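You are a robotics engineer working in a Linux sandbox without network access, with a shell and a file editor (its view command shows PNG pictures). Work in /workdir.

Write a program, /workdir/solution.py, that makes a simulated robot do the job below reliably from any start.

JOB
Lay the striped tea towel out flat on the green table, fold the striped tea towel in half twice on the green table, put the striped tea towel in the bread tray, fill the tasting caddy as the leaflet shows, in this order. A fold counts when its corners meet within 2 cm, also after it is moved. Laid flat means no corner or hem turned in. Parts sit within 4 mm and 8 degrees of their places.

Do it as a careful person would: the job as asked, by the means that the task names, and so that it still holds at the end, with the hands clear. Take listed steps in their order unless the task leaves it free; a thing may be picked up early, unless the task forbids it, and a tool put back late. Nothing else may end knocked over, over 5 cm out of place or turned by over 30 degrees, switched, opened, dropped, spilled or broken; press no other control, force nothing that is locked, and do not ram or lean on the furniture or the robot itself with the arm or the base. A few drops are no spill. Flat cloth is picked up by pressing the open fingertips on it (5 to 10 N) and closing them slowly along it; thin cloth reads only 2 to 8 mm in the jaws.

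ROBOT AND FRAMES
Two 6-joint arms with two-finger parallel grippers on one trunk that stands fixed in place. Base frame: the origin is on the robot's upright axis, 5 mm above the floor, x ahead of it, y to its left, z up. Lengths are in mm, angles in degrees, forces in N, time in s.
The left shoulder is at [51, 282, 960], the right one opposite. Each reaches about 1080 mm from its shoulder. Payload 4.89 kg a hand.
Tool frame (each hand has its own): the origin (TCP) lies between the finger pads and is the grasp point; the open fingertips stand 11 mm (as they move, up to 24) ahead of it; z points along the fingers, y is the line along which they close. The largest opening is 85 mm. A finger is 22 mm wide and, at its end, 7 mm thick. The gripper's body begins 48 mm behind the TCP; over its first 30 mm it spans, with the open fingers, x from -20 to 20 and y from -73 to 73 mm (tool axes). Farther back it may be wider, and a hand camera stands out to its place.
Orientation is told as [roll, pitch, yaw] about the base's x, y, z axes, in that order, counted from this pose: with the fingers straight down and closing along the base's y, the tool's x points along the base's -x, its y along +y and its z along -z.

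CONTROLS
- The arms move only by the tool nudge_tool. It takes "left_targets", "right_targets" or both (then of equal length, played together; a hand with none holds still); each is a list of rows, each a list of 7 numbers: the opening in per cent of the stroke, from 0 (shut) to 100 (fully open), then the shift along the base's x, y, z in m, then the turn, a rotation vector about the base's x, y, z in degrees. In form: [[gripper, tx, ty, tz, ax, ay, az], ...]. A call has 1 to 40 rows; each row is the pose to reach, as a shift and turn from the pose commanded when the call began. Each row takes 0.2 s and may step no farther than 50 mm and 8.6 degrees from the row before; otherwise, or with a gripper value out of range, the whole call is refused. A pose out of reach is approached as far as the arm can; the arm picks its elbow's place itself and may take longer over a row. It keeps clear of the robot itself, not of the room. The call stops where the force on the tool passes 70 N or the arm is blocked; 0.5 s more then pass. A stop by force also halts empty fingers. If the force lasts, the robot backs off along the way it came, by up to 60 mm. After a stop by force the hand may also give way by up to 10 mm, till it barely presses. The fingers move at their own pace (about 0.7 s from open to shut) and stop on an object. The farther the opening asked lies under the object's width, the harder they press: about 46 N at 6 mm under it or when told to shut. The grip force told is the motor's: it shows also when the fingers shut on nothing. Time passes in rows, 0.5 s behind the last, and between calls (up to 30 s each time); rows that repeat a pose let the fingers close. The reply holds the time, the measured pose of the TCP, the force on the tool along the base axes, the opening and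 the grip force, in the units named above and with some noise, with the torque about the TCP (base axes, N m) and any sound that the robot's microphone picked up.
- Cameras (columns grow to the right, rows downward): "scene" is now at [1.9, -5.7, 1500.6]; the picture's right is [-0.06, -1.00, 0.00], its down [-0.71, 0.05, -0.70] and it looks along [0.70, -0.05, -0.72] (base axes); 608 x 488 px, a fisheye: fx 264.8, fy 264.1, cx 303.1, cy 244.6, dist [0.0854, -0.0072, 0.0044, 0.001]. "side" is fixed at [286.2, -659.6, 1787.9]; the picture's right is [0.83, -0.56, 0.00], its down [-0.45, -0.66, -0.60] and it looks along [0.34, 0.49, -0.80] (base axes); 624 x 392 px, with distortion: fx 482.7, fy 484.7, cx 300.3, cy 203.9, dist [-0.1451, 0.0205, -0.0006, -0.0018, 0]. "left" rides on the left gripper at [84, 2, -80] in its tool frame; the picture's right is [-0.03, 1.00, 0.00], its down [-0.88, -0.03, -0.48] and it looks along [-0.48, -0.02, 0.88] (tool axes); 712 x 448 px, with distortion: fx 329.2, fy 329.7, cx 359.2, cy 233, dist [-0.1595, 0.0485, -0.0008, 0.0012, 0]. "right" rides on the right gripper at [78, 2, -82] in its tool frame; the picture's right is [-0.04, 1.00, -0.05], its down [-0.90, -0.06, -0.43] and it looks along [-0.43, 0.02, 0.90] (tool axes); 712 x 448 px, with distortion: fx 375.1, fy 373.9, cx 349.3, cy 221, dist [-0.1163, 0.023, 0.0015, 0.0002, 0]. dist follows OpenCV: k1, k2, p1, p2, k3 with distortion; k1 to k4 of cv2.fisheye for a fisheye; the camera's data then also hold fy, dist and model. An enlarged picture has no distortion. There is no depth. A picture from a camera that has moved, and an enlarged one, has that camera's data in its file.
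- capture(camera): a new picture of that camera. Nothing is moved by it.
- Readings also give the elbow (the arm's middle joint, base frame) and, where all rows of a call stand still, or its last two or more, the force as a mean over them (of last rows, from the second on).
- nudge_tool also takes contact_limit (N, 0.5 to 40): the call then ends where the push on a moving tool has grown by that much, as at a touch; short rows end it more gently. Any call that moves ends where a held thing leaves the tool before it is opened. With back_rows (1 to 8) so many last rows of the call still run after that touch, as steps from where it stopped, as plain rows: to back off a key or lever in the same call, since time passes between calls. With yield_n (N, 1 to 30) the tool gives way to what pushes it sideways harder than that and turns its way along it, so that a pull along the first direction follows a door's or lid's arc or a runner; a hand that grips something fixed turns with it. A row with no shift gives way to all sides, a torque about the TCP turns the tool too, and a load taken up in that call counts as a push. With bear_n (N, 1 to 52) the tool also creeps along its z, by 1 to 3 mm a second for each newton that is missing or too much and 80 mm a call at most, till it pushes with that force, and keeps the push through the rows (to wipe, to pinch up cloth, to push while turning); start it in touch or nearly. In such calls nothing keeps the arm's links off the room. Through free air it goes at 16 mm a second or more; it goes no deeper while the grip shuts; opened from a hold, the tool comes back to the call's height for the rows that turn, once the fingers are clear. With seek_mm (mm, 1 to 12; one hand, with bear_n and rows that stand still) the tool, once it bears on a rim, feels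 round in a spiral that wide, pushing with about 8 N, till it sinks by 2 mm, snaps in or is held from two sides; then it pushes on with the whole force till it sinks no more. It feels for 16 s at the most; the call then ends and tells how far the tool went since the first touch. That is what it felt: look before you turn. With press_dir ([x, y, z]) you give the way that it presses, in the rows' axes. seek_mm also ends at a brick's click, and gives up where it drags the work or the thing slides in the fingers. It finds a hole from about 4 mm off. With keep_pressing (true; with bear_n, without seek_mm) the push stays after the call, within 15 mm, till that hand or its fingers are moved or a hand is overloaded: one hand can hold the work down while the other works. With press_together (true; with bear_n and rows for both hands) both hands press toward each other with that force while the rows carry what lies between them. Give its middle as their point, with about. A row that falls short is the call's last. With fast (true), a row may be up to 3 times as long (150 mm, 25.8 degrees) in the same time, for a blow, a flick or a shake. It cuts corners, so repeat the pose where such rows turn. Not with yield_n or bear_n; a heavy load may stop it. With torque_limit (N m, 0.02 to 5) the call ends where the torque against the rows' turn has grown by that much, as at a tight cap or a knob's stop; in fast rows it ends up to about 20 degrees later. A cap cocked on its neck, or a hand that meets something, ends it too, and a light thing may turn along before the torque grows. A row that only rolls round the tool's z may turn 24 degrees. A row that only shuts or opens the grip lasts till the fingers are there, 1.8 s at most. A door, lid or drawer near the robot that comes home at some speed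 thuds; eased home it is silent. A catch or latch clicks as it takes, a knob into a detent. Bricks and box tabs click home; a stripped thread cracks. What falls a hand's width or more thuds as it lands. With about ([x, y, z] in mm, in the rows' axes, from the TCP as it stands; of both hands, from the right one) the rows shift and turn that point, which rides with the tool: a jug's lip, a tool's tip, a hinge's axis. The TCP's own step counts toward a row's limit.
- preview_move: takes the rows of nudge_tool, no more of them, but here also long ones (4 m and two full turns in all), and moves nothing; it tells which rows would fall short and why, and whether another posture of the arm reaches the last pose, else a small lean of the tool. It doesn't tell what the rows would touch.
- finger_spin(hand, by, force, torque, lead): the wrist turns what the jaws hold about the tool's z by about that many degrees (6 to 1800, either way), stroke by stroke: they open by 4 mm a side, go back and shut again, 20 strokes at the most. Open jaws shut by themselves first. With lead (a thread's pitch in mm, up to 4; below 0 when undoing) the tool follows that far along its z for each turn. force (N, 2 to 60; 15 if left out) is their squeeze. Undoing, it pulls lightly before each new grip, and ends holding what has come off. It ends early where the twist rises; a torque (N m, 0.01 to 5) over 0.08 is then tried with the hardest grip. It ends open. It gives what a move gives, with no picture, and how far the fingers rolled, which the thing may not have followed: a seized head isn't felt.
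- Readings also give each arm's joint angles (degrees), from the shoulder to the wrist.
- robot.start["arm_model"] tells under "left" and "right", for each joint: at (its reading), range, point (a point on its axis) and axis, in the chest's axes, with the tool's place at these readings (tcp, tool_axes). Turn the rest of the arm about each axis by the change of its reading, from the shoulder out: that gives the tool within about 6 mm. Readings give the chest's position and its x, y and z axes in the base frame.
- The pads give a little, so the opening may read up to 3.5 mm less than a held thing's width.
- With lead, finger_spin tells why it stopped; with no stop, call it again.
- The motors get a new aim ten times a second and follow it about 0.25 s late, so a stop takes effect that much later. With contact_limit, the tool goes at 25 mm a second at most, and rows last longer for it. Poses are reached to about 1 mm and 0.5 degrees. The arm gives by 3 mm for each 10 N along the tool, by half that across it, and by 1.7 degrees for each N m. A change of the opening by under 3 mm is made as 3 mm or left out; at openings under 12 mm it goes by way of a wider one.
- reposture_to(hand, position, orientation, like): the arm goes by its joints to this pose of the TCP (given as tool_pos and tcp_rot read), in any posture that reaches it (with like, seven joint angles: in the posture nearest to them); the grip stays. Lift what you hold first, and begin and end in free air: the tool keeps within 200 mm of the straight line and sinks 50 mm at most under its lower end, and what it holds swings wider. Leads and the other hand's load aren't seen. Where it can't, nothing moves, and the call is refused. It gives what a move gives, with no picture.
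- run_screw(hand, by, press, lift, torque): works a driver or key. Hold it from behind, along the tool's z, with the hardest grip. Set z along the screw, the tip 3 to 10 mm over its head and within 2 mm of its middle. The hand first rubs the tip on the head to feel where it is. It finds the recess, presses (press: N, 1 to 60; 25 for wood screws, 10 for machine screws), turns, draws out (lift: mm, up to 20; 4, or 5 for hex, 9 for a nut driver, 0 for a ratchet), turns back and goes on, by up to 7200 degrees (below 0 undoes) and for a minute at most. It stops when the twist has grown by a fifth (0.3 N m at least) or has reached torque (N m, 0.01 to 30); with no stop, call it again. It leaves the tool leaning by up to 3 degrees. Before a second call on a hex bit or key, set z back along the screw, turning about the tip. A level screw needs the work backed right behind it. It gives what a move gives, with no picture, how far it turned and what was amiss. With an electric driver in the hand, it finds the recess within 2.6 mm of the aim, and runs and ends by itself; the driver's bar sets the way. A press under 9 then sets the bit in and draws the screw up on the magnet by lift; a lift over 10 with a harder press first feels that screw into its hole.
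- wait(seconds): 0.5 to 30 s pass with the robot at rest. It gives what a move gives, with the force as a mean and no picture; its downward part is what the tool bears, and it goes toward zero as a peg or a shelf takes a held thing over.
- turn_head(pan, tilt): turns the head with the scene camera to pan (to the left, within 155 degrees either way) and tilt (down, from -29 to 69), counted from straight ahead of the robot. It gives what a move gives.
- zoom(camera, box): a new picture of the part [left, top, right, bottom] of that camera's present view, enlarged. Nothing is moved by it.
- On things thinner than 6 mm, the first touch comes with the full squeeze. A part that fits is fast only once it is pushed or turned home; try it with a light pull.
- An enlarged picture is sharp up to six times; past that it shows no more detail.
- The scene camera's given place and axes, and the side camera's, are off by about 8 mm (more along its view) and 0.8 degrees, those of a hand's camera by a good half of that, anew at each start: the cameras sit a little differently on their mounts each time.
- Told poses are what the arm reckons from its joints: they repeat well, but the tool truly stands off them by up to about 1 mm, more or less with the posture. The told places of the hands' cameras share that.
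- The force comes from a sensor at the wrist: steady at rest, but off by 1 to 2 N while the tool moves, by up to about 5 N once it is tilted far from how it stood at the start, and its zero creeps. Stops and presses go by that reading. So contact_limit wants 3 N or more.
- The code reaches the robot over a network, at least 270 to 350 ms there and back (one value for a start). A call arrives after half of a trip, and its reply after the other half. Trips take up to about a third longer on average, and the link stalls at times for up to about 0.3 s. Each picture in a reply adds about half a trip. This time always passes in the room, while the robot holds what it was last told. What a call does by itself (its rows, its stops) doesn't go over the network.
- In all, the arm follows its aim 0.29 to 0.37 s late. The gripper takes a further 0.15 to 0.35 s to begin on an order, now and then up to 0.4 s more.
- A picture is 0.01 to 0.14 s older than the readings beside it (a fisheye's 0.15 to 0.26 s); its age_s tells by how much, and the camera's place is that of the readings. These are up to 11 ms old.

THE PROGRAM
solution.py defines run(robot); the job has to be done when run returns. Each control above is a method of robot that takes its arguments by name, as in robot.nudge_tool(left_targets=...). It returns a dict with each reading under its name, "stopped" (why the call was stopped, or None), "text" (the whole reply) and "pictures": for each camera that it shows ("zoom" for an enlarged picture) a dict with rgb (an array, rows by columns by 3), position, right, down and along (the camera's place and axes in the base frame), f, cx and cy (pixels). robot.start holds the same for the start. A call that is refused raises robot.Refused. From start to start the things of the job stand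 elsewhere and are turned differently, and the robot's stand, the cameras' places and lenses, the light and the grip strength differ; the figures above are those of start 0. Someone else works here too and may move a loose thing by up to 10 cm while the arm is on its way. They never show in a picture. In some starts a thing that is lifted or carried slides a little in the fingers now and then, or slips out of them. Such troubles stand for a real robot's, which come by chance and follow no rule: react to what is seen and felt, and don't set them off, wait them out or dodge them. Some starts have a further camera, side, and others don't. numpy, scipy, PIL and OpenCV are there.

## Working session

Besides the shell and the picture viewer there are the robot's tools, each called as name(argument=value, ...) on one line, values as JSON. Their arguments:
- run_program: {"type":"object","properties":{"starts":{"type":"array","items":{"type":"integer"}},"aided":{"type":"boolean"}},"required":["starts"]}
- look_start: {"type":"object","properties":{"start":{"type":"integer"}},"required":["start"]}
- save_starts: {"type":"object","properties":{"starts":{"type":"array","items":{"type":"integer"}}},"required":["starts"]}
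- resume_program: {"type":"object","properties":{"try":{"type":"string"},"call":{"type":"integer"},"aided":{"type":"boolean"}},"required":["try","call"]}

Start 0 reads:
clock: 0.0
left_tool_pos: [607.7, 248.4, 1002.4]
left_tcp_rot: [0.1, 0.0, 0.0]
left_wrist_force: [0.0, 0.0, 0.0]
left_ft_torque: [0.0, 0.0, 0.0]
left_finger_gap: 85.1
left_gripper_force: 0.0
left_joint angles: [3.9, 12.0, 0.0, 97.5, 109.5, 90.1, 3.9]
left_elbow: [148.0, 407.0, 1376.2]
right_tool_pos: [372.8, -633.4, 1025.9]
right_tcp_rot: [0.0, 0.0, 0.1]
right_wrist_force: [0.0, 0.0, 0.0]
right_ft_torque: [0.0, 0.0, 0.0]
right_finger_gap: 85.1
right_gripper_force: 0.0
right_joint angles: [-55.0, -17.1, 0.0, 121.6, 104.5, 90.0, -55.1]
right_elbow: [-5.9, -312.9, 1366.0]
chest position: [-0.3, -0.1, 960.0]
chest axes: [[1.0, 0.0, 0.0], [0.0, 1.0, 0.0], [0.0, 0.0, 1.0]]
head pan, tilt: [-3.7, 45.7]
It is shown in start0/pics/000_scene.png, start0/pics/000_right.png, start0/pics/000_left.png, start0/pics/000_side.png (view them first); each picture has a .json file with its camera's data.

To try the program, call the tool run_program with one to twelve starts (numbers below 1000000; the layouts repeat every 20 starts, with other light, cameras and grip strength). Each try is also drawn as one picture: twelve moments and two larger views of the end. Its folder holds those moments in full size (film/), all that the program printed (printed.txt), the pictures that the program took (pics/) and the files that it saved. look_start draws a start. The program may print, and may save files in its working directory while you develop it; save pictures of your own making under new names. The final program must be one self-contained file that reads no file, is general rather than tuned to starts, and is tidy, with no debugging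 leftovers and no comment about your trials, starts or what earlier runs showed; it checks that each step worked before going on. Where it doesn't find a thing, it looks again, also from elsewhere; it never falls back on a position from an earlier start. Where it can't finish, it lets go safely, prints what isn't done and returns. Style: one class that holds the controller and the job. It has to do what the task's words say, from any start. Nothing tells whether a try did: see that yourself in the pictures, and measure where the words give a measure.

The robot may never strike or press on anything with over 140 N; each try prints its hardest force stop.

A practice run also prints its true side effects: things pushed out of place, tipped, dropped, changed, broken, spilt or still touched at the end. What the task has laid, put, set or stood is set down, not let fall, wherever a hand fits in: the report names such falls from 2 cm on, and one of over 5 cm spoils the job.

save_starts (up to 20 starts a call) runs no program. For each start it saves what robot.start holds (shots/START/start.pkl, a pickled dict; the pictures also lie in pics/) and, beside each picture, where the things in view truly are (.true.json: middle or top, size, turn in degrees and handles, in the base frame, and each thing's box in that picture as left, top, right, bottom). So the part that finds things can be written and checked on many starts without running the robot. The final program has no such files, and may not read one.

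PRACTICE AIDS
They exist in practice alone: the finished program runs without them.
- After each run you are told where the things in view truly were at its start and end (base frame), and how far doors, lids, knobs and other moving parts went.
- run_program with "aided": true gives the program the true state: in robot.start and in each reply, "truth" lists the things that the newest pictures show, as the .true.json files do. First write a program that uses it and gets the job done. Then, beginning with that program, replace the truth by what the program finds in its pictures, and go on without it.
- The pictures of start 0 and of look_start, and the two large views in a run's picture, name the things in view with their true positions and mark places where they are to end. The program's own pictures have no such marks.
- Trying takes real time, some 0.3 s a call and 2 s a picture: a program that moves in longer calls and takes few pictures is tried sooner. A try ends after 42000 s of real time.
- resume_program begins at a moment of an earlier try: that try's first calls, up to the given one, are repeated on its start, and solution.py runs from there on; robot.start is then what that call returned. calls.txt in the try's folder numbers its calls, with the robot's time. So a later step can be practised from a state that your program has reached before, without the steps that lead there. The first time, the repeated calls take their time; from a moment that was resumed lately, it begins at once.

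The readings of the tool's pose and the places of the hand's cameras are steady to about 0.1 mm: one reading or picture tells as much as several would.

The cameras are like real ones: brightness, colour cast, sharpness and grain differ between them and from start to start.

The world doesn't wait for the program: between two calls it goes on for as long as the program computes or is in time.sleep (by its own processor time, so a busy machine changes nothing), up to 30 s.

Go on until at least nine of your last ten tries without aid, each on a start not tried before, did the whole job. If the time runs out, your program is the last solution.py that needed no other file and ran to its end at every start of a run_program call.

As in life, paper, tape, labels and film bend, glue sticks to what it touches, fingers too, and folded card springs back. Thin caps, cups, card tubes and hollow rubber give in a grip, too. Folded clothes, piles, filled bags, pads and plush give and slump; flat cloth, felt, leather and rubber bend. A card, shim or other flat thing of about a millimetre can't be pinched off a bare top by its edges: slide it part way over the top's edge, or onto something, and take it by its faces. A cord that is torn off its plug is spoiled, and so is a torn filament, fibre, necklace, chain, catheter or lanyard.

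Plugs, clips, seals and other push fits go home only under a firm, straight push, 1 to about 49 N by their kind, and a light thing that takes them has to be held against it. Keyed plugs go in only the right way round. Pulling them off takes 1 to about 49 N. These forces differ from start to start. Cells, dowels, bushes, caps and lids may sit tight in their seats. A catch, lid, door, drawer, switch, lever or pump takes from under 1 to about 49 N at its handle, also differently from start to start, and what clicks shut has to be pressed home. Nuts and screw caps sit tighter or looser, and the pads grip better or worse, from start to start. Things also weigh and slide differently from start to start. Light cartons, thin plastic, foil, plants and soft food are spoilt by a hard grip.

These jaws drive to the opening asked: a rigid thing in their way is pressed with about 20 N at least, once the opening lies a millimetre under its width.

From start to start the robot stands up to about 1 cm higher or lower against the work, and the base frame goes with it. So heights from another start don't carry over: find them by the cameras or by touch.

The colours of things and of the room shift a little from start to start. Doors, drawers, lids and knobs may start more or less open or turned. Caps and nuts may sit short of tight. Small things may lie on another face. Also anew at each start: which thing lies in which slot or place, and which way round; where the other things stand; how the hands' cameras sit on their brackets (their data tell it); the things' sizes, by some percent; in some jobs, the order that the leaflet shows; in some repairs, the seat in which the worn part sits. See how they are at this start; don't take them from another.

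```bash
cd /workdir && ls -laR . | head -50 && for f in start0/pics/*.json; do echo $f; cat $f; echo; done; nproc; free -g; python3 -c "import cv2, scipy, numpy; print(cv2.__version__, scipy.__version__, numpy.__version__)"; pip list 2>/dev/null
```

```text
.:
total 16
drwxr-xr-x  4 agent agent 4096 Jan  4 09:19 .
drwxr-xr-x 22 root  root  4096 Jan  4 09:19 ..
drwxr-xr-x  2 agent agent 4096 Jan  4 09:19 pics
drwxr-xr-x  3 agent agent 4096 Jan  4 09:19 start0

./pics:
total 8
drwxr-xr-x 2 agent agent 4096 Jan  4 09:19 .
drwxr-xr-x 4 agent agent 4096 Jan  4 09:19 ..

./start0:
total 12
drwxr-xr-x 3 agent agent 4096 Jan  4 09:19 .
drwxr-xr-x 4 agent agent 4096 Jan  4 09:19 ..
drwxr-xr-x 2 agent agent 4096 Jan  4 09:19 pics

./start0/pics:
total 1484
drwxr-xr-x 2 agent agent   4096 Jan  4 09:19 .
drwxr-xr-x 3 agent agent   4096 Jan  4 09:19 ..
-rw-r--r-- 1 agent agent    277 Jan  1  1970 000_left.json
-rw-r--r-- 1 agent agent 374726 Jan  1  1970 000_left.png
-rw-r--r-- 1 agent agent    272 Jan  1  1970 000_right.json
-rw-r--r-- 1 agent agent 387293 Jan  1  1970 000_right.png
-rw-r--r-- 1 agent agent    269 Jan  1  1970 000_scene.json
-rw-r--r-- 1 agent agent 366883 Jan  1  1970 000_scene.png
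-rw-r--r-- 1 agent agent    277 Jan  1  1970 000_side.json
-rw-r--r-- 1 agent agent 359309 Jan  1  1970 000_side.png
start0/pics/000_left.json
{"position": [523.0, 250.7, 1083.8], "right": [0.0331, 0.9995, -0.0003], "down": [0.8757, -0.0289, 0.4819], "along": [0.4817, -0.0163, -0.8762], "f": 329.2, "cx": 359.2, "cy": 233.0, "fy": 329.7, "dist": [-0.1595, 0.0485, -0.0008, 0.0012, 0], "model": "radial", "age_s": 0.091}
start0/pics/000_right.json
{"position": [294.9, -632.7, 1109.0], "right": [0.0403, 0.9982, 0.0447], "down": [0.9005, -0.0557, 0.4312], "along": [0.4329, 0.0229, -0.9012], "f": 375.1, "cx": 349.3, "cy": 221.0, "fy": 373.9, "dist": [-0.1163, 0.023, 0.0015, 0.0002, 0], "model": "radial", "age_s": 0.1}
start0/pics/000_scene.json
{"position": [1.9, -5.7, 1500.6], "right": [-0.0646, -0.9979, 0.0], "down": [-0.7141, 0.0462, -0.6985], "along": [0.6971, -0.0451, -0.7156], "f": 264.8, "cx": 303.1, "cy": 244.6, "fy": 264.1, "dist": [0.0854, -0.0072, 0.0044, 0.001], "model": "fisheye", "age_s": 0.193}
start0/pics/000_side.json
{"position": [286.2, -659.6, 1787.9], "right": [0.8263, -0.5633, 0.0], "down": [-0.4517, -0.6626, -0.5974], "along": [0.3365, 0.4936, -0.8019], "f": 482.7, "cx": 300.3, "cy": 203.9, "fy": 484.7, "dist": [-0.1451, 0.0205, -0.0006, -0.0018, 0], "model": "radial", "age_s": 0.107}
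2
               total        used        free      shared  buff/cache   available
Mem:               3           0           3           0           0           3
Swap:              0           0           0
4.12.0 1.16.1 2.3.5
```

View /workdir/start0/pics/000_scene.png

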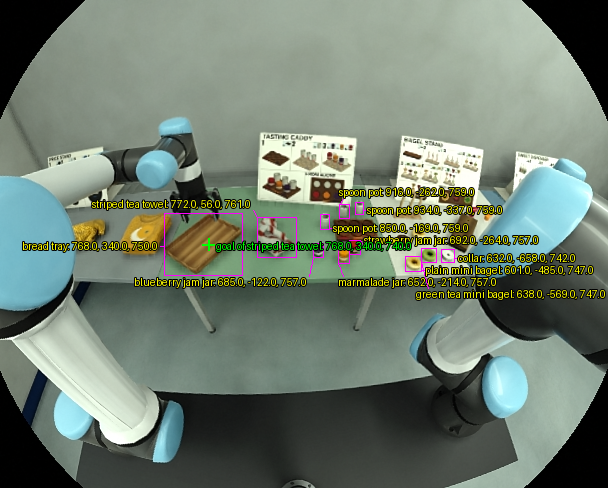

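View /workdir/start0/pics/000_right.png

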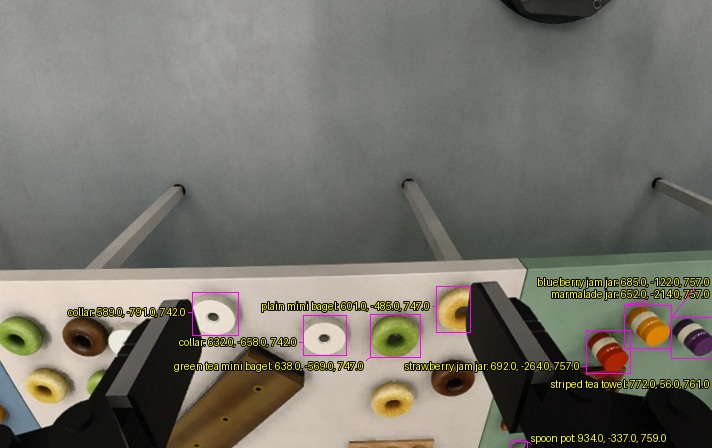

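View /workdir/start0/pics/000_left.png

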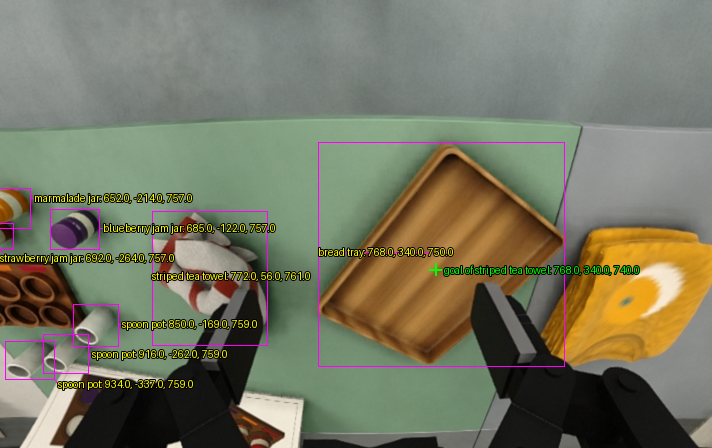

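View /workdir/start0/pics/000_side.png

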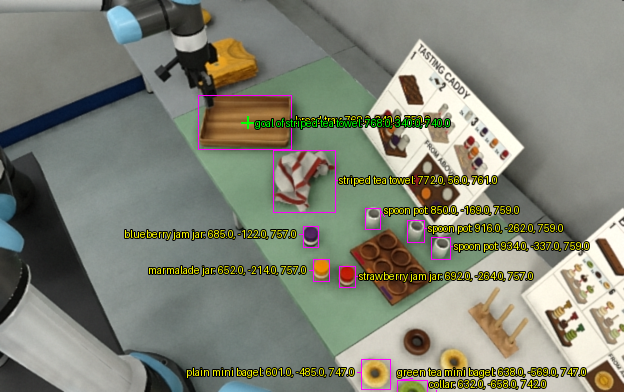

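save_starts(starts=[0,1,2,3,4,5,6,7,8,9,10,11,12,13,14,15,16,17,18,19])

```text
shots/0: start.pkl, pics/000_scene.true.json, pics/000_right.true.json, pics/000_left.true.json, pics/000_side.true.json
shots/1: start.pkl, pics/000_scene.true.json, pics/000_right.true.json, pics/000_left.true.json, pics/000_side.true.json
shots/2: start.pkl, pics/000_scene.true.json, pics/000_right.true.json, pics/000_left.true.json, pics/000_side.true.json
shots/3: start.pkl, pics/000_scene.true.json, pics/000_right.true.json, pics/000_left.true.json, pics/000_side.true.json
shots/4: start.pkl, pics/000_scene.true.json, pics/000_right.true.json, pics/000_left.true.json, pics/000_side.true.json
shots/5: start.pkl, pics/000_scene.true.json, pics/000_right.true.json, pics/000_left.true.json, pics/000_side.true.json
shots/6: start.pkl, pics/000_scene.true.json, pics/000_right.true.json, pics/000_left.true.json, pics/000_side.true.json
shots/7: start.pkl, pics/000_scene.true.json, pics/000_right.true.json, pics/000_left.true.json, pics/000_side.true.json
shots/8: start.pkl, pics/000_scene.true.json, pics/000_right.true.json, pics/000_left.true.json, pics/000_side.true.json
shots/9: start.pkl, pics/000_scene.true.json, pics/000_right.true.json, pics/000_left.true.json, pics/000_side.true.json
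shots/10: start.pkl, pics/000_scene.true.json, pics/000_right.true.json, pics/000_left.true.json, pics/000_side.true.json
shots/11: start.pkl, pics/000_scene.true.json, pics/000_right.true.json, pics/000_left.true.json, pics/000_side.true.json
shots/12: start.pkl, pics/000_scene.true.json, pics/000_right.true.json, pics/000_left.true.json, pics/000_side.true.json
shots/13: start.pkl, pics/000_scene.true.json, pics/000_right.true.json, pics/000_left.true.json, pics/000_side.true.json
shots/14: start.pkl, pics/000_scene.true.json, pics/000_right.true.json, pics/000_left.true.json, pics/000_side.true.json
shots/15: start.pkl, pics/000_scene.true.json, pics/000_right.true.json, pics/000_left.true.json, pics/000_side.true.json
shots/16: start.pkl, pics/000_scene.true.json, pics/000_right.true.json, pics/000_left.true.json, pics/000_side.true.json
shots/17: start.pkl, pics/000_scene.true.json, pics/000_right.true.json, pics/000_left.true.json, pics/000_side.true.json
shots/18: start.pkl, pics/000_scene.true.json, pics/000_right.true.json, pics/000_left.true.json, pics/000_side.true.json
shots/19: start.pkl, pics/000_scene.true.json, pics/000_right.true.json, pics/000_left.true.json, pics/000_side.true.json
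```

```bash
cd /workdir && ls -la shots/0 shots/0/pics; cat shots/0/pics/000_scene.true.json; echo; cat shots/0/pics/000_side.true.json; echo; python3 -c "
import pickle, pprint
s=pickle.load(open('shots/0/start.pkl','rb'))
for k,v in s.items():
    if k=='pictures':
        for c,p in v.items():
            print(c,{a:(b.shape if a=='rgb' else b) for a,b in p.items()})
    else: print(k, v)
"; python3 -V; python3 -c "import torch" ; python3 -c "import sklearn"; python3 -c "import matplotlib"; python3 -c "import mujoco"; which gcc g++
```

```text
shots/0:
total 3476
drwxr-xr-x  3 agent agent    4096 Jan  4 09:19 .
drwxr-xr-x 22 agent agent    4096 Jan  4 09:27 ..
drwxr-xr-x  2 agent agent    4096 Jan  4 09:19 pics
-rw-r--r--  1 agent agent 3543304 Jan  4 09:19 start.pkl

shots/0/pics:
total 1508
drwxr-xr-x 2 agent agent   4096 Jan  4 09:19 .
drwxr-xr-x 3 agent agent   4096 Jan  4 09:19 ..
-rw-r--r-- 1 agent agent    277 Jan  1  1970 000_left.json
-rw-r--r-- 1 agent agent 380790 Jan  1  1970 000_left.png
-rw-r--r-- 1 agent agent   2322 Jan  1  1970 000_left.true.json
-rw-r--r-- 1 agent agent    272 Jan  1  1970 000_right.json
-rw-r--r-- 1 agent agent 394319 Jan  1  1970 000_right.png
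-rw-r--r-- 1 agent agent   2362 Jan  1  1970 000_right.true.json
-rw-r--r-- 1 agent agent    269 Jan  1  1970 000_scene.json
-rw-r--r-- 1 agent agent 367106 Jan  1  1970 000_scene.png
-rw-r--r-- 1 agent agent   2420 Jan  1  1970 000_scene.true.json
-rw-r--r-- 1 agent agent    277 Jan  1  1970 000_side.json
-rw-r--r-- 1 agent agent 353945 Jan  1  1970 000_side.png
-rw-r--r-- 1 agent agent   2419 Jan  1  1970 000_side.true.json
{"time_s": 0.0, "things": [{"name": "striped tea towel", "centre": [772.0, 56.0, 761.0], "corners": [[715.0, -33.0, 736.0], [887.0, 49.0, 736.0], [824.0, 114.0, 765.0], [674.0, 41.0, 758.0]], "top_z": 819.0, "own_corners": [[882.0, 35.0, 736.0], [822.0, 92.0, 739.0], [730.0, -36.0, 736.0], [674.0, 41.0, 758.0]], "lies_open": 0.15, "box": [257, 217, 296, 257]}, {"name": "green table", "top": [872.0, 38.0, 735.0], "size": [890.0, 590.0], "yaw": -92.0}, {"name": "bread tray", "top": [768.0, 340.0, 740.0], "size": [192.0, 258.0], "yaw": -126.0}, {"name": "strawberry jam jar", "centre": [692.0, -264.0, 757.0], "size": [37.0, 37.0, 43.0], "yaw": -157.0, "tilt": 0, "foot_top_z": [735.0, 778.0], "box": [349, 240, 360, 254]}, {"name": "spoon pot", "centre": [850.0, -169.0, 759.0], "size": [36.0, 36.0, 48.0], "yaw": 168.0, "tilt": 0, "foot_top_z": [735.0, 783.0], "box": [320, 214, 329, 229]}, {"name": "marmalade jar", "centre": [652.0, -214.0, 757.0], "size": [37.0, 37.0, 43.0], "yaw": -177.0, "tilt": 0, "foot_top_z": [735.0, 778.0], "box": [338, 248, 349, 263]}, {"name": "spoon pot", "centre": [916.0, -262.0, 759.0], "size": [36.0, 36.0, 48.0], "yaw": -167.0, "tilt": 0, "foot_top_z": [735.0, 783.0], "box": [339, 204, 349, 218]}, {"name": "blueberry jam jar", "centre": [685.0, -122.0, 757.0], "size": [37.0, 37.0, 43.0], "yaw": -146.0, "tilt": 0, "foot_top_z":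 [735.0, 778.0], "box": [313, 243, 323, 257]}, {"name": "spoon pot", "centre": [934.0, -337.0, 759.0], "size": [36.0, 36.0, 48.0], "yaw": -165.0, "tilt": 0, "foot_top_z": [735.0, 783.0], "box": [355, 202, 363, 214]}, {"name": "bread tray", "centre": [768.0, 340.0, 750.0], "size": [202.0, 268.0, 30.0], "yaw": -126.0, "tilt": 0, "foot_top_z": [735.0, 765.0], "box": [164, 213, 242, 275]}, {"name": "collar", "centre": [632.0, -658.0, 742.0], "size": [54.0, 54.0, 15.0], "yaw": -168.0, "tilt": 0, "foot_top_z": [735.0, 750.0], "box": [441, 249, 454, 262]}, {"name": "collar", "centre": [589.0, -791.0, 742.0], "size": [54.0, 54.0, 15.0], "yaw": 173.0, "tilt": 0, "foot_top_z": [735.0, 750.0]}, {"name": "green tea mini bagel", "centre": [638.0, -569.0, 747.0], "size": [62.0, 59.0, 23.0], "yaw": 57.0, "tilt": 0, "foot_top_z": [735.0, 758.0], "box": [421, 248, 436, 262]}, {"name": "plain mini bagel", "centre": [601.0, -485.0, 747.0], "size": [62.0, 59.0, 23.0], "yaw": -170.0, "tilt": 0, "foot_top_z": [735.0, 758.0], "box": [405, 256, 421, 271]}]}
{"time_s": 0.0, "things": [{"name": "striped tea towel", "centre": [772.0, 56.0, 761.0], "corners": [[715.0, -33.0, 736.0], [887.0, 49.0, 736.0], [824.0, 114.0, 765.0], [674.0, 41.0, 758.0]], "top_z": 819.0, "own_corners": [[882.0, 35.0, 736.0], [822.0, 92.0, 739.0], [730.0, -36.0, 736.0], [674.0, 41.0, 758.0]], "lies_open": 0.15, "box": [273, 150, 335, 212]}, {"name": "green table", "top": [872.0, 38.0, 735.0], "size": [890.0, 590.0], "yaw": -92.0}, {"name": "bread tray", "top": [768.0, 340.0, 740.0], "size": [192.0, 258.0], "yaw": -126.0}, {"name": "strawberry jam jar", "centre": [692.0, -264.0, 757.0], "size": [37.0, 37.0, 43.0], "yaw": -157.0, "tilt": 0, "foot_top_z": [735.0, 778.0], "box": [339, 266, 355, 287]}, {"name": "spoon pot", "centre":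 [850.0, -169.0, 759.0], "size": [36.0, 36.0, 48.0], "yaw": 168.0, "tilt": 0, "foot_top_z": [735.0, 783.0], "box": [365, 208, 380, 229]}, {"name": "marmalade jar", "centre": [652.0, -214.0, 757.0], "size": [37.0, 37.0, 43.0], "yaw": -177.0, "tilt": 0, "foot_top_z": [735.0, 778.0], "box": [313, 259, 329, 281]}, {"name": "spoon pot", "centre": [916.0, -262.0, 759.0], "size": [36.0, 36.0, 48.0], "yaw": -167.0, "tilt": 0, "foot_top_z": [735.0, 783.0], "box": [407, 220, 424, 242]}, {"name": "blueberry jam jar", "centre": [685.0, -122.0, 757.0], "size": [37.0, 37.0, 43.0], "yaw": -146.0, "tilt": 0, "foot_top_z": [735.0, 778.0], "box": [303, 226, 318, 247]}, {"name": "spoon pot", "centre": [934.0, -337.0, 759.0], "size": [36.0, 36.0, 48.0], "yaw": -165.0, "tilt": 0, "foot_top_z": [735.0, 783.0], "box": [431, 237, 450, 259]}, {"name": "bread tray", "centre": [768.0, 340.0, 750.0], "size": [202.0, 268.0, 30.0], "yaw": -126.0, "tilt": 0, "foot_top_z": [735.0, 765.0], "box": [198, 95, 291, 149]}, {"name": "collar", "centre": [632.0, -658.0, 742.0], "size": [54.0, 54.0, 15.0], "yaw": -168.0, "tilt": 0, "foot_top_z": [735.0, 750.0], "box": [429, 418, 443, 421]}, {"name": "collar", "centre": [589.0, -791.0, 742.0], "size": [54.0, 54.0, 15.0], "yaw": 173.0, "tilt": 0, "foot_top_z": [735.0, 750.0]}, {"name": "green tea mini bagel", "centre": [638.0, -569.0, 747.0], "size": [62.0, 59.0, 23.0], "yaw": 57.0, "tilt": 0, "foot_top_z": [735.0, 758.0], "box": [397, 380, 427, 411]}, {"name": "plain mini bagel", "centre": [601.0, -485.0, 747.0], "size": [62.0, 59.0, 23.0], "yaw": -170.0, "tilt": 0, "foot_top_z": [735.0, 758.0], "box": [361, 359, 390, 389]}]}
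stopped None
text clock: 0.0
left_tool_pos: [607.7, 248.4, 1002.4]
left_tcp_rot: [0.1, 0.0, 0.0]
left_wrist_force: [0.0, 0.0, 0.0]
left_ft_torque: [0.0, 0.0, 0.0]
left_finger_gap: 85.1
left_gripper_force: 0.0
left_joint angles: [3.9, 12.0, 0.0, 97.5, 109.5, 90.1, 3.9]
left_elbow: [148.0, 407.0, 1376.2]
right_tool_pos: [372.8, -633.4, 1025.9]
right_tcp_rot: [0.0, 0.0, 0.1]
right_wrist_force: [0.0, 0.0, 0.0]
right_ft_torque: [0.0, 0.0, 0.0]
right_finger_gap: 85.1
right_gripper_force: 0.0
right_joint angles: [-55.0, -17.1, 0.0, 121.6, 104.5, 90.0, -55.1]
right_elbow: [-5.9, -312.9, 1366.0]
chest position: [-0.3, -0.1, 960.0]
chest axes: [[1.0, 0.0, 0.0], [0.0, 1.0, 0.0], [0.0, 0.0, 1.0]]
head pan, tilt: [-3.7, 45.7]
clock 0.0
left_tool_pos [607.7, 248.4, 1002.4]
left_tcp_rot [0.1, 0.0, 0.0]
left_wrist_force [0.0, 0.0, 0.0]
left_ft_torque [0.0, 0.0, 0.0]
left_finger_gap 85.1
left_gripper_force 0.0
left_joint angles [3.9, 12.0, 0.0, 97.5, 109.5, 90.1, 3.9]
left_elbow [148.0, 407.0, 1376.2]
right_tool_pos [372.8, -633.4, 1025.9]
right_tcp_rot [0.0, 0.0, 0.1]
right_wrist_force [0.0, 0.0, 0.0]
right_ft_torque [0.0, 0.0, 0.0]
right_finger_gap 85.1
right_gripper_force 0.0
right_joint angles [-55.0, -17.1, 0.0, 121.6, 104.5, 90.0, -55.1]
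right_elbow [-5.9, -312.9, 1366.0]
chest position [-0.3, -0.1, 960.0]
chest axes [[1.0, 0.0, 0.0], [0.0, 1.0, 0.0], [0.0, 0.0, 1.0]]
head pan, tilt [-3.7, 45.7]
scene {'position': array([   1.9,   -5.7, 1500.6]), 'right': array([-0.0646, -0.9979,  0.    ]), 'down': array([-0.7141,  0.0462, -0.6985]), 'along': array([ 0.6971, -0.0451, -0.7156]), 'f': 264.8, 'cx': 303.1, 'cy': 244.6, 'fy': 264.1, 'dist': array([ 0.0854, -0.0072,  0.0044,  0.001 ]), 'model': 'fisheye', 'age_s': 0.193, 'rgb': (488, 608, 3)}
right {'position': array([ 294.9, -632.7, 1109. ]), 'right': array([0.0403, 0.9982, 0.0447]), 'down': array([ 0.9005, -0.0557,  0.4312]), 'along': array([ 0.4329,  0.0229, -0.9012]), 'f': 375.1, 'cx': 349.3, 'cy': 221.0, 'fy': 373.9, 'dist': array([-0.1163,  0.023 ,  0.0015,  0.0002,  0.    ]), 'model': 'radial', 'age_s': 0.1, 'rgb': (448, 712, 3)}
left {'position': array([ 523. ,  250.7, 1083.8]), 'right': array([ 3.310e-02,  9.995e-01, -3.000e-04]), 'down': array([ 0.8757, -0.0289,  0.4819]), 'along': array([ 0.4817, -0.0163, -0.8762]), 'f': 329.2, 'cx': 359.2, 'cy': 233.0, 'fy': 329.7, 'dist': array([-0.1595,  0.0485, -0.0008,  0.0012,  0.    ]), 'model': 'radial', 'age_s': 0.091, 'rgb': (448, 712, 3)}
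side {'position': array([ 286.2, -659.6, 1787.9]), 'right': array([ 0.8263, -0.5633,  0.    ]), 'down': array([-0.4517, -0.6626, -0.5974]), 'along': array([ 0.3365,  0.4936, -0.8019]), 'f': 482.7, 'cx': 300.3, 'cy': 203.9, 'fy': 484.7, 'dist': array([-0.1451,  0.0205, -0.0006, -0.0018,  0.    ]), 'model': 'radial', 'age_s': 0.107, 'rgb': (392, 624, 3)}
arm_model {'left': {'at': [3.91, 12.05, 0.0, 97.5, 109.53, 90.06, 3.95], 'range': [[-170.0, 170.0], [-95.0, 112.0], [0.0, 0.0], [2.0, 164.0], [-66.0, 273.0], [-170.0, 170.0], [-175.0, 175.0]], 'point': [[60.0, 420.0, 0.0], [50.6, 282.3, 0.0], [50.6, 282.3, 0.0], [148.0, 407.0, 415.6], [516.6, 381.7, 284.5], [507.9, 255.0, 284.5], [607.6, 248.3, 184.5]], 'axis': [[0.0, 0.0, -1.0], [0.0683, 0.9977, 0.0], [0.0, 0.0, 0.0], [0.0683, 0.9977, 0.0], [-0.0683, -0.9977, 0.0], [0.9977, -0.0683, -0.0003], [0.0002, -0.001, 1.0]], 'slides': [False, False, False, False, False, False, False], 'tcp': [607.6, 248.4, 42.4], 'tool_axes': [[-1.0, -0.0006, 0.0002], [-0.0006, 1.0, 0.001], [-0.0002, 0.001, -1.0]]}, 'right': {'at': [-55.02, -17.12, 0.0, 121.63, 104.47, 90.0, -55.07], 'range': [[-170.0, 170.0], [-95.0, 112.0], [0.0, 0.0], [2.0, 164.0], [-66.0, 273.0], [-170.0, 170.0], [-175.0, 175.0]], 'point': [[60.0, -420.0, 0.0], [173.1, -340.9, 0.0], [173.1, -340.9, 0.0], [-6.0, -313.5, 406.2], [211.6, -624.4, 308.0], [315.6, -551.6, 308.0], [372.9, -633.5, 207.9]], 'axis': [[0.0, 0.0, 1.0], [0.8193, 0.5733, 0.0], [0.0, 0.0, 0.0], [0.8193, 0.5733, 0.0], [-0.8193, -0.5733, 0.0], [-0.5733, 0.8193, 0.0006], [-0.0004, 0.0004, -1.0]], 'slides': [False, False, False, False, False, False, False], 'tcp': [372.9, -633.4, 65.9], 'tool_axes': [[-1.0, -0.0009, 0.0004], [-0.0009, 1.0, 0.0004], [-0.0004, 0.0004, -1.0]]}}
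Python 3.13.15Traceback (most recent call last):
  File "<string>", line 1, in <module>
    import torch
ModuleNotFoundError: No module named 'torch'
Traceback (most recent call last):
  File "<string>", line 1, in <module>
    import sklearn
ModuleNotFoundError: No module named 'sklearn'
Traceback (most recent call last):
  File "<string>", line 1, in <module>
    import matplotlib
ModuleNotFoundError: No module named 'matplotlib'
which: no gcc in (/usr/local/sbin:/usr/local/bin:/usr/sbin:/usr/bin:/sbin:/bin)
which: no g++ in (/usr/local/sbin:/usr/local/bin:/usr/sbin:/usr/bin:/sbin:/bin)
```

```bash
cd /workdir && mkdir -p v && cat > mont.py <<'E'
import pickle,cv2,numpy as np
for g in range(4):
    ims=[]
    for i in range(g*6,g*6+6):
        if i>=20: ims.append(np.zeros_like(ims[0])); continue
        s=pickle.load(open(f'shots/{i}/start.pkl','rb'))
        im=s['pictures']['scene']['rgb']
        print(i,im.shape,list(s['pictures']),s['left_tool_pos'],s['right_tool_pos'],s.get('head pan, tilt'),s['pictures']['scene']['position'],[p['rgb'].shape for p in s['pictures'].values()])
        h,w=im.shape[:2]
        c=im[h//2-130:h//2+70,w//2-170:w//2+170]
        c=cv2.resize(c,(884,520),interpolation=cv2.INTER_CUBIC)[...,::-1].copy()
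        cv2.putText(c,str(i),(10,30),0,1,(0,0,255),2)
        ims.append(c)
    cv2.imwrite(f'v/m{g}.png',np.vstack([np.hstack(ims[k:k+2]) for k in (0,2,4)]))
E
python3 mont.py
```

```text
0 (488, 608, 3) ['scene', 'right', 'left', 'side'] [607.7, 248.4, 1002.4] [372.8, -633.4, 1025.9] [-3.7, 45.7] [   1.9   -5.7 1500.6] [(488, 608, 3), (448, 712, 3), (448, 712, 3), (392, 624, 3)]
1 (488, 608, 3) ['scene', 'right', 'left', 'side'] [693.1, 310.2, 985.8] [604.7, -236.6, 977.0] [21.9, 66.5] [ -27.7   23.5 1472.8] [(488, 608, 3), (448, 712, 3), (448, 712, 3), (392, 624, 3)]
2 (488, 608, 3) ['scene', 'right', 'left', 'side'] [647.8, 238.2, 987.1] [679.0, -434.1, 1024.5] [19.3, 35.3] [   5.    31.9 1517.2] [(488, 608, 3), (448, 712, 3), (448, 712, 3), (392, 624, 3)]
3 (488, 608, 3) ['scene', 'right', 'left', 'side'] [604.1, 177.0, 1022.4] [594.0, -299.1, 1062.4] [5.6, 42.8] [   4.3    8.9 1505. ] [(488, 608, 3), (448, 712, 3), (448, 712, 3), (392, 624, 3)]
4 (488, 608, 3) ['scene', 'right', 'left', 'side'] [545.9, 130.5, 1039.6] [540.3, -296.7, 996.1] [-16.4, 24.1] [  11.8  -28.8 1536.8] [(488, 608, 3), (448, 712, 3), (448, 712, 3), (392, 624, 3)]
5 (488, 608, 3) ['scene', 'right', 'left', 'side'] [529.1, 184.6, 1012.4] [684.8, -392.5, 1057.6] [-4.9, 42.7] [   4.4   -7.7 1505.2] [(488, 608, 3), (448, 712, 3), (448, 712, 3), (392, 624, 3)]
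6 (488, 608, 3) ['scene', 'right', 'left', 'side'] [532.9, 174.0, 1070.2] [681.3, -338.6, 1051.7] [-19.7, 48.5] [  -5.7  -28.7 1496.3] [(488, 608, 3), (448, 712, 3), (448, 712, 3), (392, 624, 3)]
7 (488, 608, 3) ['scene', 'right', 'left', 'side'] [545.8, 127.7, 1016.8] [556.5, -352.4, 1016.4] [-6.4, 43.0] [   4.   -10.1 1504.8] [(488, 608, 3), (448, 712, 3), (448, 712, 3), (392, 624, 3)]
8 (488, 608, 3) ['scene', 'right', 'left', 'side'] [670.3, 294.3, 1002.9] [689.4, -275.6, 1008.3] [9.0, 40.3] [   5.7   14.4 1509.1] [(488, 608, 3), (448, 712, 3), (448, 712, 3), (392, 624, 3)]
9 (488, 608, 3) ['scene', 'right', 'left', 'side'] [521.3, 206.7, 1055.5] [595.1, -361.7, 995.9] [9.8, 51.3] [  -4.8   14.  1492.2] [(488, 608, 3), (448, 712, 3), (448, 712, 3), (392, 624, 3)]
10 (488, 608, 3) ['scene', 'right', 'left', 'side'] [681.6, 278.7, 1029.5] [695.1, -278.8, 1014.2] [-16.2, 46.8] [  -2.5  -24.2 1498.9] [(488, 608, 3), (448, 712, 3), (448, 712, 3), (392, 624, 3)]
11 (488, 608, 3) ['scene', 'right', 'left', 'side'] [584.5, 317.6, 1070.4] [621.9, -247.7, 1002.6] [19.2, 39.1] [   2.5   30.8 1511. ] [(488, 608, 3), (448, 712, 3), (448, 712, 3), (392, 624, 3)]
12 (488, 608, 3) ['scene', 'right', 'left', 'side'] [587.1, 256.1, 1019.8] [531.4, -179.7, 1031.3] [6.2, 44.0] [   3.1    9.7 1503.2] [(488, 608, 3), (448, 712, 3), (448, 712, 3), (392, 624, 3)]
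13 (488, 608, 3) ['scene', 'right', 'left', 'side'] [545.0, 130.8, 1064.4] [618.9, -287.4, 1052.6] [-1.7, 41.9] [   5.5   -2.7 1506.6] [(488, 608, 3), (448, 712, 3), (448, 712, 3), (392, 624, 3)]
14 (488, 608, 3) ['scene', 'right', 'left', 'side'] [612.6, 303.4, 1037.8] [650.4, -298.9, 1029.4] [18.4, 59.9] [ -17.6   22.7 1480.7] [(488, 608, 3), (448, 712, 3), (448, 712, 3), (392, 624, 3)]
15 (488, 608, 3) ['scene', 'right', 'left', 'side'] [647.6, 210.2, 1017.1] [503.3, -246.6, 1044.4] [-13.8, 54.2] [  -9.2  -18.8 1488.1] [(488, 608, 3), (448, 712, 3), (448, 712, 3), (392, 624, 3)]
16 (488, 608, 3) ['scene', 'right', 'left', 'side'] [671.4, 282.6, 1046.1] [680.4, -354.5, 1050.0] [22.2, 56.6] [ -15.5   28.8 1484.8] [(488, 608, 3), (448, 712, 3), (448, 712, 3), (392, 624, 3)]
17 (488, 608, 3) ['scene', 'right', 'left', 'side'] [553.1, 89.8, 1029.5] [652.3, -445.2, 1041.6] [3.9, 45.4] [   2.1    6.  1501. ] [(488, 608, 3), (448, 712, 3), (448, 712, 3), (392, 624, 3)]
18 (488, 608, 3) ['scene', 'right', 'left', 'side'] [643.0, 191.4, 1076.4] [598.5, -317.6, 986.2] [2.7, 52.4] [  -5.     3.9 1490.7] [(488, 608, 3), (448, 712, 3), (448, 712, 3), (392, 624, 3)]
19 (488, 608, 3) ['scene', 'right', 'left', 'side'] [535.1, 167.1, 1060.0] [632.1, -357.7, 1051.9] [3.0, 41.7] [   5.5    4.8 1506.8] [(488, 608, 3), (448, 712, 3), (448, 712, 3), (392, 624, 3)]
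```

```bash
cd /workdir && cat > mont.py <<'E'
import pickle,cv2,numpy as np,json
for g in range(3):
    ims=[]
    for i in range(g*9,g*9+9):
        if i>=20: ims.append(np.zeros_like(ims[0])); continue
        s=pickle.load(open(f'shots/{i}/start.pkl','rb'))
        c=s['pictures']['side']['rgb'][...,::-1].copy()
        cv2.putText(c,str(i),(10,30),0,1,(0,0,255),2)
        ims.append(c)
        seen={}
        for cam in ('scene','side','left','right'):
            for t in json.load(open(f'shots/{i}/pics/000_{cam}.true.json'))['things']:
                seen[(t['name'],str(t.get('centre',t.get('top'))))]=t
        print('---',i)
        for k,t in seen.items():
            if 'towel' in k[0]: print(' towel',t['centre'],t['own_corners'],t['lies_open'],t['top_z'])
            elif 'table' in k[0] or ('tray' in k[0] and 'centre' in t) or 'caddy' in k[0]: print(' ',k[0],k[1],t['size'],t['yaw'])
        print('  ',[(k[0][:5],[int(x) for x in t['centre'][:2]],int(t['size'][0]),int(t['size'][2]),t['tilt']) for k,t in seen.items() if 'jar' in k[0] or 'pot' in k[0]])
    cv2.imwrite(f'v/s{g}.png',np.vstack([np.hstack(ims[k:k+3]) for k in (0,3,6)]))
E
python3 mont.py | sed 's/\.0//g'
```

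```text
--- 0
 towel [772, 56, 761] [[882, 35, 736], [822, 92, 739], [730, -36, 736], [674, 41, 758]] 0.15 819
  green table [872, 38, 735] [890, 590] -92
  bread tray [768, 340, 750] [202, 268, 30] -126
   [('straw', [692, -264], 37, 43, 0), ('spoon', [850, -169], 36, 48, 0), ('marma', [652, -214], 37, 43, 0), ('spoon', [916, -262], 36, 48, 0), ('blueb', [685, -122], 37, 43, 0), ('spoon', [934, -337], 36, 48, 0)]
--- 1
 towel [795, 90, 754] [[873, 68, 739], [786, 148, 736], [741, 138, 740], [785, 108, 785]] 0.18 797
  green table [870, 93, 735] [890, 590] -88
  tasting caddy [818, -245, 745] [166, 119, 21] -103
  bread tray [904, 387, 751] [213, 263, 32] -111
   [('straw', [646, -92], 34, 41, 0), ('spoon', [935, -60], 34, 45, 0), ('marma', [681, -211], 34, 41, 0), ('spoon', [939, -231], 34, 45, 0), ('blueb', [683, -288], 34, 41, 0), ('spoon', [994, -288], 34, 45, 0)]
--- 2
 towel [704, -16, 761] [[753, 19, 742], [677, 84, 742], [643, 11, 742], [705, -3, 809]] 0.19 812
  green table [873, 50, 741] [890, 590] -91
  bread tray [782, 296, 755] [200, 257, 29] -103
   [('straw', [932, -339], 39, 46, 0), ('spoon', [942, -197], 38, 51, 0), ('marma', [613, -328], 39, 46, 0), ('spoon', [966, -277], 38, 51, 0), ('blueb', [671, -250], 39, 46, 0), ('spoon', [670, -163], 38, 51, 0)]
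--- 3
 towel [761, 39, 748] [[887, 44, 743], [784, 77, 732], [707, 26, 732], [771, 63, 767]] 0.2 776
  green table [885, 50, 731] [890, 590] -90
  bread tray [794, 334, 747] [188, 254, 31] -104
  tasting caddy [821, -277, 742] [179, 128, 22] -111
   [('straw', [888, -104], 37, 44, 0), ('spoon', [932, -364], 37, 49, 0), ('marma', [966, -268], 37, 44, 0), ('spoon', [704, -214], 37, 49, 0), ('blueb', [731, -98], 37, 44, 0), ('spoon', [631, -333], 37, 49, 0)]
--- 4
 towel [722, -36, 762] [[790, -41, 754], [773, 28, 741], [632, -66, 741], [697, -7, 751]] 0.16 810
  green table [874, -18, 740] [890, 590] -95
  tasting caddy [796, -338, 752] [191, 136, 24] -96
  bread tray [799, 239, 755] [217, 251, 29] -98
   [('straw', [664, -332], 39, 47, 0), ('spoon', [827, -146], 39, 52, 0), ('marma', [901, -408], 39, 47, 0), ('spoon', [664, -422], 39, 52, 0), ('blueb', [925, -321], 39, 47, 0), ('spoon', [705, -168], 39, 52, 0)]
--- 5
 towel [730, -36, 765] [[772, -72, 808], [836, -70, 744], [629, -57, 744], [678, -13, 765]] 0.19 813
  green table [875, -6, 743] [890, 590] -94
  tasting caddy [799, -334, 753] [163, 117, 20] -77
   [('straw', [933, -146], 34, 40, 0), ('spoon', [625, -157], 33, 45, 0), ('marma', [657, -365], 34, 40, 0), ('spoon', [907, -307], 33, 45, 0), ('blueb', [680, -272], 34, 40, 0), ('spoon', [917, -388], 33, 45, 0)]
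--- 6
 towel [750, 72, 756] [[868, 100, 738], [740, 210, 738], [691, 166, 738], [790, -46, 769]] 0.25 816
  green table [877, 37, 737] [890, 590] -91
  tasting caddy [814, -287, 747] [166, 119, 21] -89
   [('straw', [649, -196], 34, 41, 0), ('spoon', [911, -146], 34, 45, 0), ('marma', [917, -308], 34, 41, 0), ('spoon', [692, -153], 34, 45, 0), ('blueb', [934, -251], 34, 41, 0), ('spoon', [651, -343], 34, 45, 0)]
--- 7
 towel [770, -121, 747] [[891, -66, 741], [789, -95, 732], [660, -137, 732], [789, -89, 774]] 0.19 779
  green table [901, -71, 731] [890, 590] -95
  tasting caddy [821, -390, 741] [169, 121, 21] -66
  bread tray [857, 141, 747] [193, 281, 32] -86
   [('straw', [618, -327], 35, 41, 0), ('spoon', [921, -249], 35, 46, 0), ('marma', [986, -453], 35, 41, 0), ('spoon', [923, -355], 35, 46, 0), ('blueb', [668, -420], 35, 41, 0), ('spoon', [690, -204], 35, 46, 0)]
--- 8
 towel [746, 143, 756] [[779, 180, 735], [713, 240, 735], [708, 189, 735], [730, 151, 801]] 0.19 811
  green table [865, 149, 734] [890, 590] -84
  tasting caddy [843, -178, 746] [188, 134, 23] -72
  bread tray [839, 434, 748] [215, 271, 28] -80
   [('straw', [763, -53], 39, 46, 0), ('spoon', [836, -3], 38, 51, 0), ('marma', [692, -131], 39, 46, 0), ('spoon', [991, -39], 38, 51, 0), ('blueb', [670, -247], 39, 46, 0), ('spoon', [977, -155], 38, 51, 0)]
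--- 9
 towel [781, -25, 768] [[867, -8, 746], [777, 75, 745], [735, -33, 745], [807, -13, 806]] 0.19 817
  green table [876, 36, 744] [890, 590] -90
  tasting caddy [832, -286, 756] [181, 130, 23] -141
   [('straw', [658, -263], 37, 44, 0), ('spoon', [978, -167], 37, 49, 0), ('marma', [693, -344], 37, 44, 0), ('spoon', [980, -223], 37, 49, 0), ('blueb', [749, -152], 37, 44, 0), ('spoon', [926, -363], 37, 49, 0)]
--- 10
 towel [790, -7, 759] [[894, -24, 739], [862, -93, 739], [637, -25, 739], [741, 52, 760]] 0.21 815
  green table [874, 30, 738] [890, 590] -93
  tasting caddy [797, -301, 749] [168, 120, 21] -80
  bread tray [880, 292, 753] [199, 247, 29] -99
   [('straw', [619, -113], 35, 41, 0), ('spoon', [924, -352], 34, 46, 0), ('marma', [664, -339], 35, 41, 0), ('spoon', [911, -229], 34, 46, 0), ('blueb', [938, -106], 35, 41, 0), ('spoon', [622, -213], 34, 46, 0)]
--- 11
 towel [740, 143, 761] [[847, 173, 742], [702, 237, 740], [665, 146, 750], [774, 183, 768]] 0.18 799
  green table [859, 172, 739] [890, 590] -84
  tasting caddy [840, -165, 750] [179, 128, 22] -91
   [('straw', [720, -10], 37, 44, 0), ('spoon', [836, 35], 37, 49, 0), ('marma', [730, -253], 37, 44, 0), ('spoon', [942, -155], 37, 49, 0), ('blueb', [639, -179], 37, 44, 0), ('spoon', [952, -218], 37, 49, 0)]
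--- 12
 towel [774, 44, 761] [[884, 17, 740], [787, 8, 740], [627, 6, 740], [735, 89, 767]] 0.21 820
  green table [867, 81, 739] [890, 590] -88
  bread tray [785, 396, 755] [214, 262, 32] -97
  tasting caddy [813, -253, 751] [185, 132, 23] -92
   [('straw', [948, -168], 38, 45, 0), ('spoon', [805, -65], 38, 50, 0), ('marma', [682, -178], 38, 45, 0), ('spoon', [657, -316], 38, 50, 0), ('blueb', [720, -94], 38, 45, 0), ('spoon', [952, -334], 38, 50, 0)]
--- 13
 towel [786, 7, 769] [[880, -36, 749], [854, 19, 763], [639, -32, 749], [732, 43, 785]] 0.19 824
  green table [880, 29, 748] [890, 590] -91
  tasting caddy [821, -314, 759] [173, 124, 22] -80
  bread tray [806, 307, 764] [204, 279, 32] -109
   [('straw', [671, -154], 36, 42, 0), ('spoon', [862, -173], 35, 47, 0), ('marma', [699, -250], 36, 42, 0), ('spoon', [938, -207], 35, 47, 0), ('blueb', [638, -338], 36, 42, 0), ('spoon', [941, -350], 35, 47, 0)]
--- 14
 towel [766, 110, 756] [[878, 96, 737], [835, 136, 737], [641, 77, 737], [768, 145, 756]] 0.19 803
  green table [855, 155, 736] [890, 590] -83
  bread tray [812, 384, 752] [206, 279, 31] -127
  tasting caddy [845, -177, 747] [166, 119, 21] -89
   [('straw', [954, -149], 34, 41, 0), ('spoon', [944, -220], 34, 45, 0), ('marma', [845, -36], 34, 41, 0), ('spoon', [649, -59], 34, 45, 0), ('blueb', [682, -187], 34, 41, 0), ('spoon', [743, -180], 34, 45, 0)]
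--- 15
 towel [772, -8, 764] [[893, -10, 746], [808, 34, 746], [624, -47, 746], [756, 28, 794]] 0.2 806
  green table [872, -2, 745] [890, 590] -95
  bread tray [780, 225, 760] [211, 280, 31] -98
  tasting caddy [787, -327, 755] [167, 119, 21] -108
   [('straw', [909, -390], 34, 41, 0), ('spoon', [613, -152], 34, 45, 0), ('marma', [774, -130], 34, 41, 0), ('spoon', [914, -280], 34, 45, 0), ('blueb', [597, -292], 34, 41, 0), ('spoon', [682, -280], 34, 45, 0)]
--- 16
 towel [726, 75, 753] [[863, 91, 733], [743, 96, 732], [710, 29, 732], [719, 108, 771]] 0.2 786
  green table [864, 100, 731] [890, 590] -86
  bread tray [801, 326, 747] [217, 243, 30] -76
  tasting caddy [833, -238, 742] [171, 122, 21] -96
   [('straw', [662, -114], 35, 42, 0), ('spoon', [860, -21], 35, 47, 0), ('marma', [724, -147], 35, 42, 0), ('spoon', [974, -150], 35, 47, 0), ('blueb', [737, -216], 35, 42, 0), ('spoon', [950, -234], 35, 47, 0)]
--- 17
 towel [819, -79, 761] [[928, -133, 742], [878, -109, 742], [660, -79, 742], [805, -26, 756]] 0.22 806
  tasting caddy [793, -367, 753] [191, 136, 24] -94
   [('straw', [900, -428], 39, 47, 0), ('spoon', [626, -406], 39, 52, 0), ('marma', [653, -235], 39, 47, 0), ('spoon', [910, -354], 39, 52, 0), ('blueb', [631, -322], 39, 47, 0), ('spoon', [888, -222], 39, 52, 0)]
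--- 18
 towel [777, 68, 767] [[897, 78, 748], [808, 113, 748], [634, 13, 748], [756, 102, 796]] 0.2 809
  green table [875, 84, 747] [890, 590] -89
  tasting caddy [829, -254, 759] [187, 134, 23] -59
   [('straw', [769, -78], 39, 46, 0), ('spoon', [978, -132], 38, 51, 0), ('marma', [649, -251], 39, 46, 0), ('spoon', [934, -218], 38, 51, 0), ('blueb', [634, -329], 39, 46, 0), ('spoon', [1053, -334], 38, 51, 0)]
--- 19
 towel [780, 21, 757] [[863, 33, 755], [838, 64, 759], [640, -31, 735], [763, 55, 753]] 0.18 823
  green table [881, 33, 734] [890, 590] -90
  tasting caddy [823, -301, 745] [169, 121, 21] -108
   [('straw', [925, -302], 35, 41, 0), ('spoon', [652, -252], 35, 46, 0), ('marma', [919, -116], 35, 41, 0), ('spoon', [677, -338], 35, 46, 0), ('blueb', [960, -224], 35, 41, 0), ('spoon', [769, -141], 35, 46, 0)]
```

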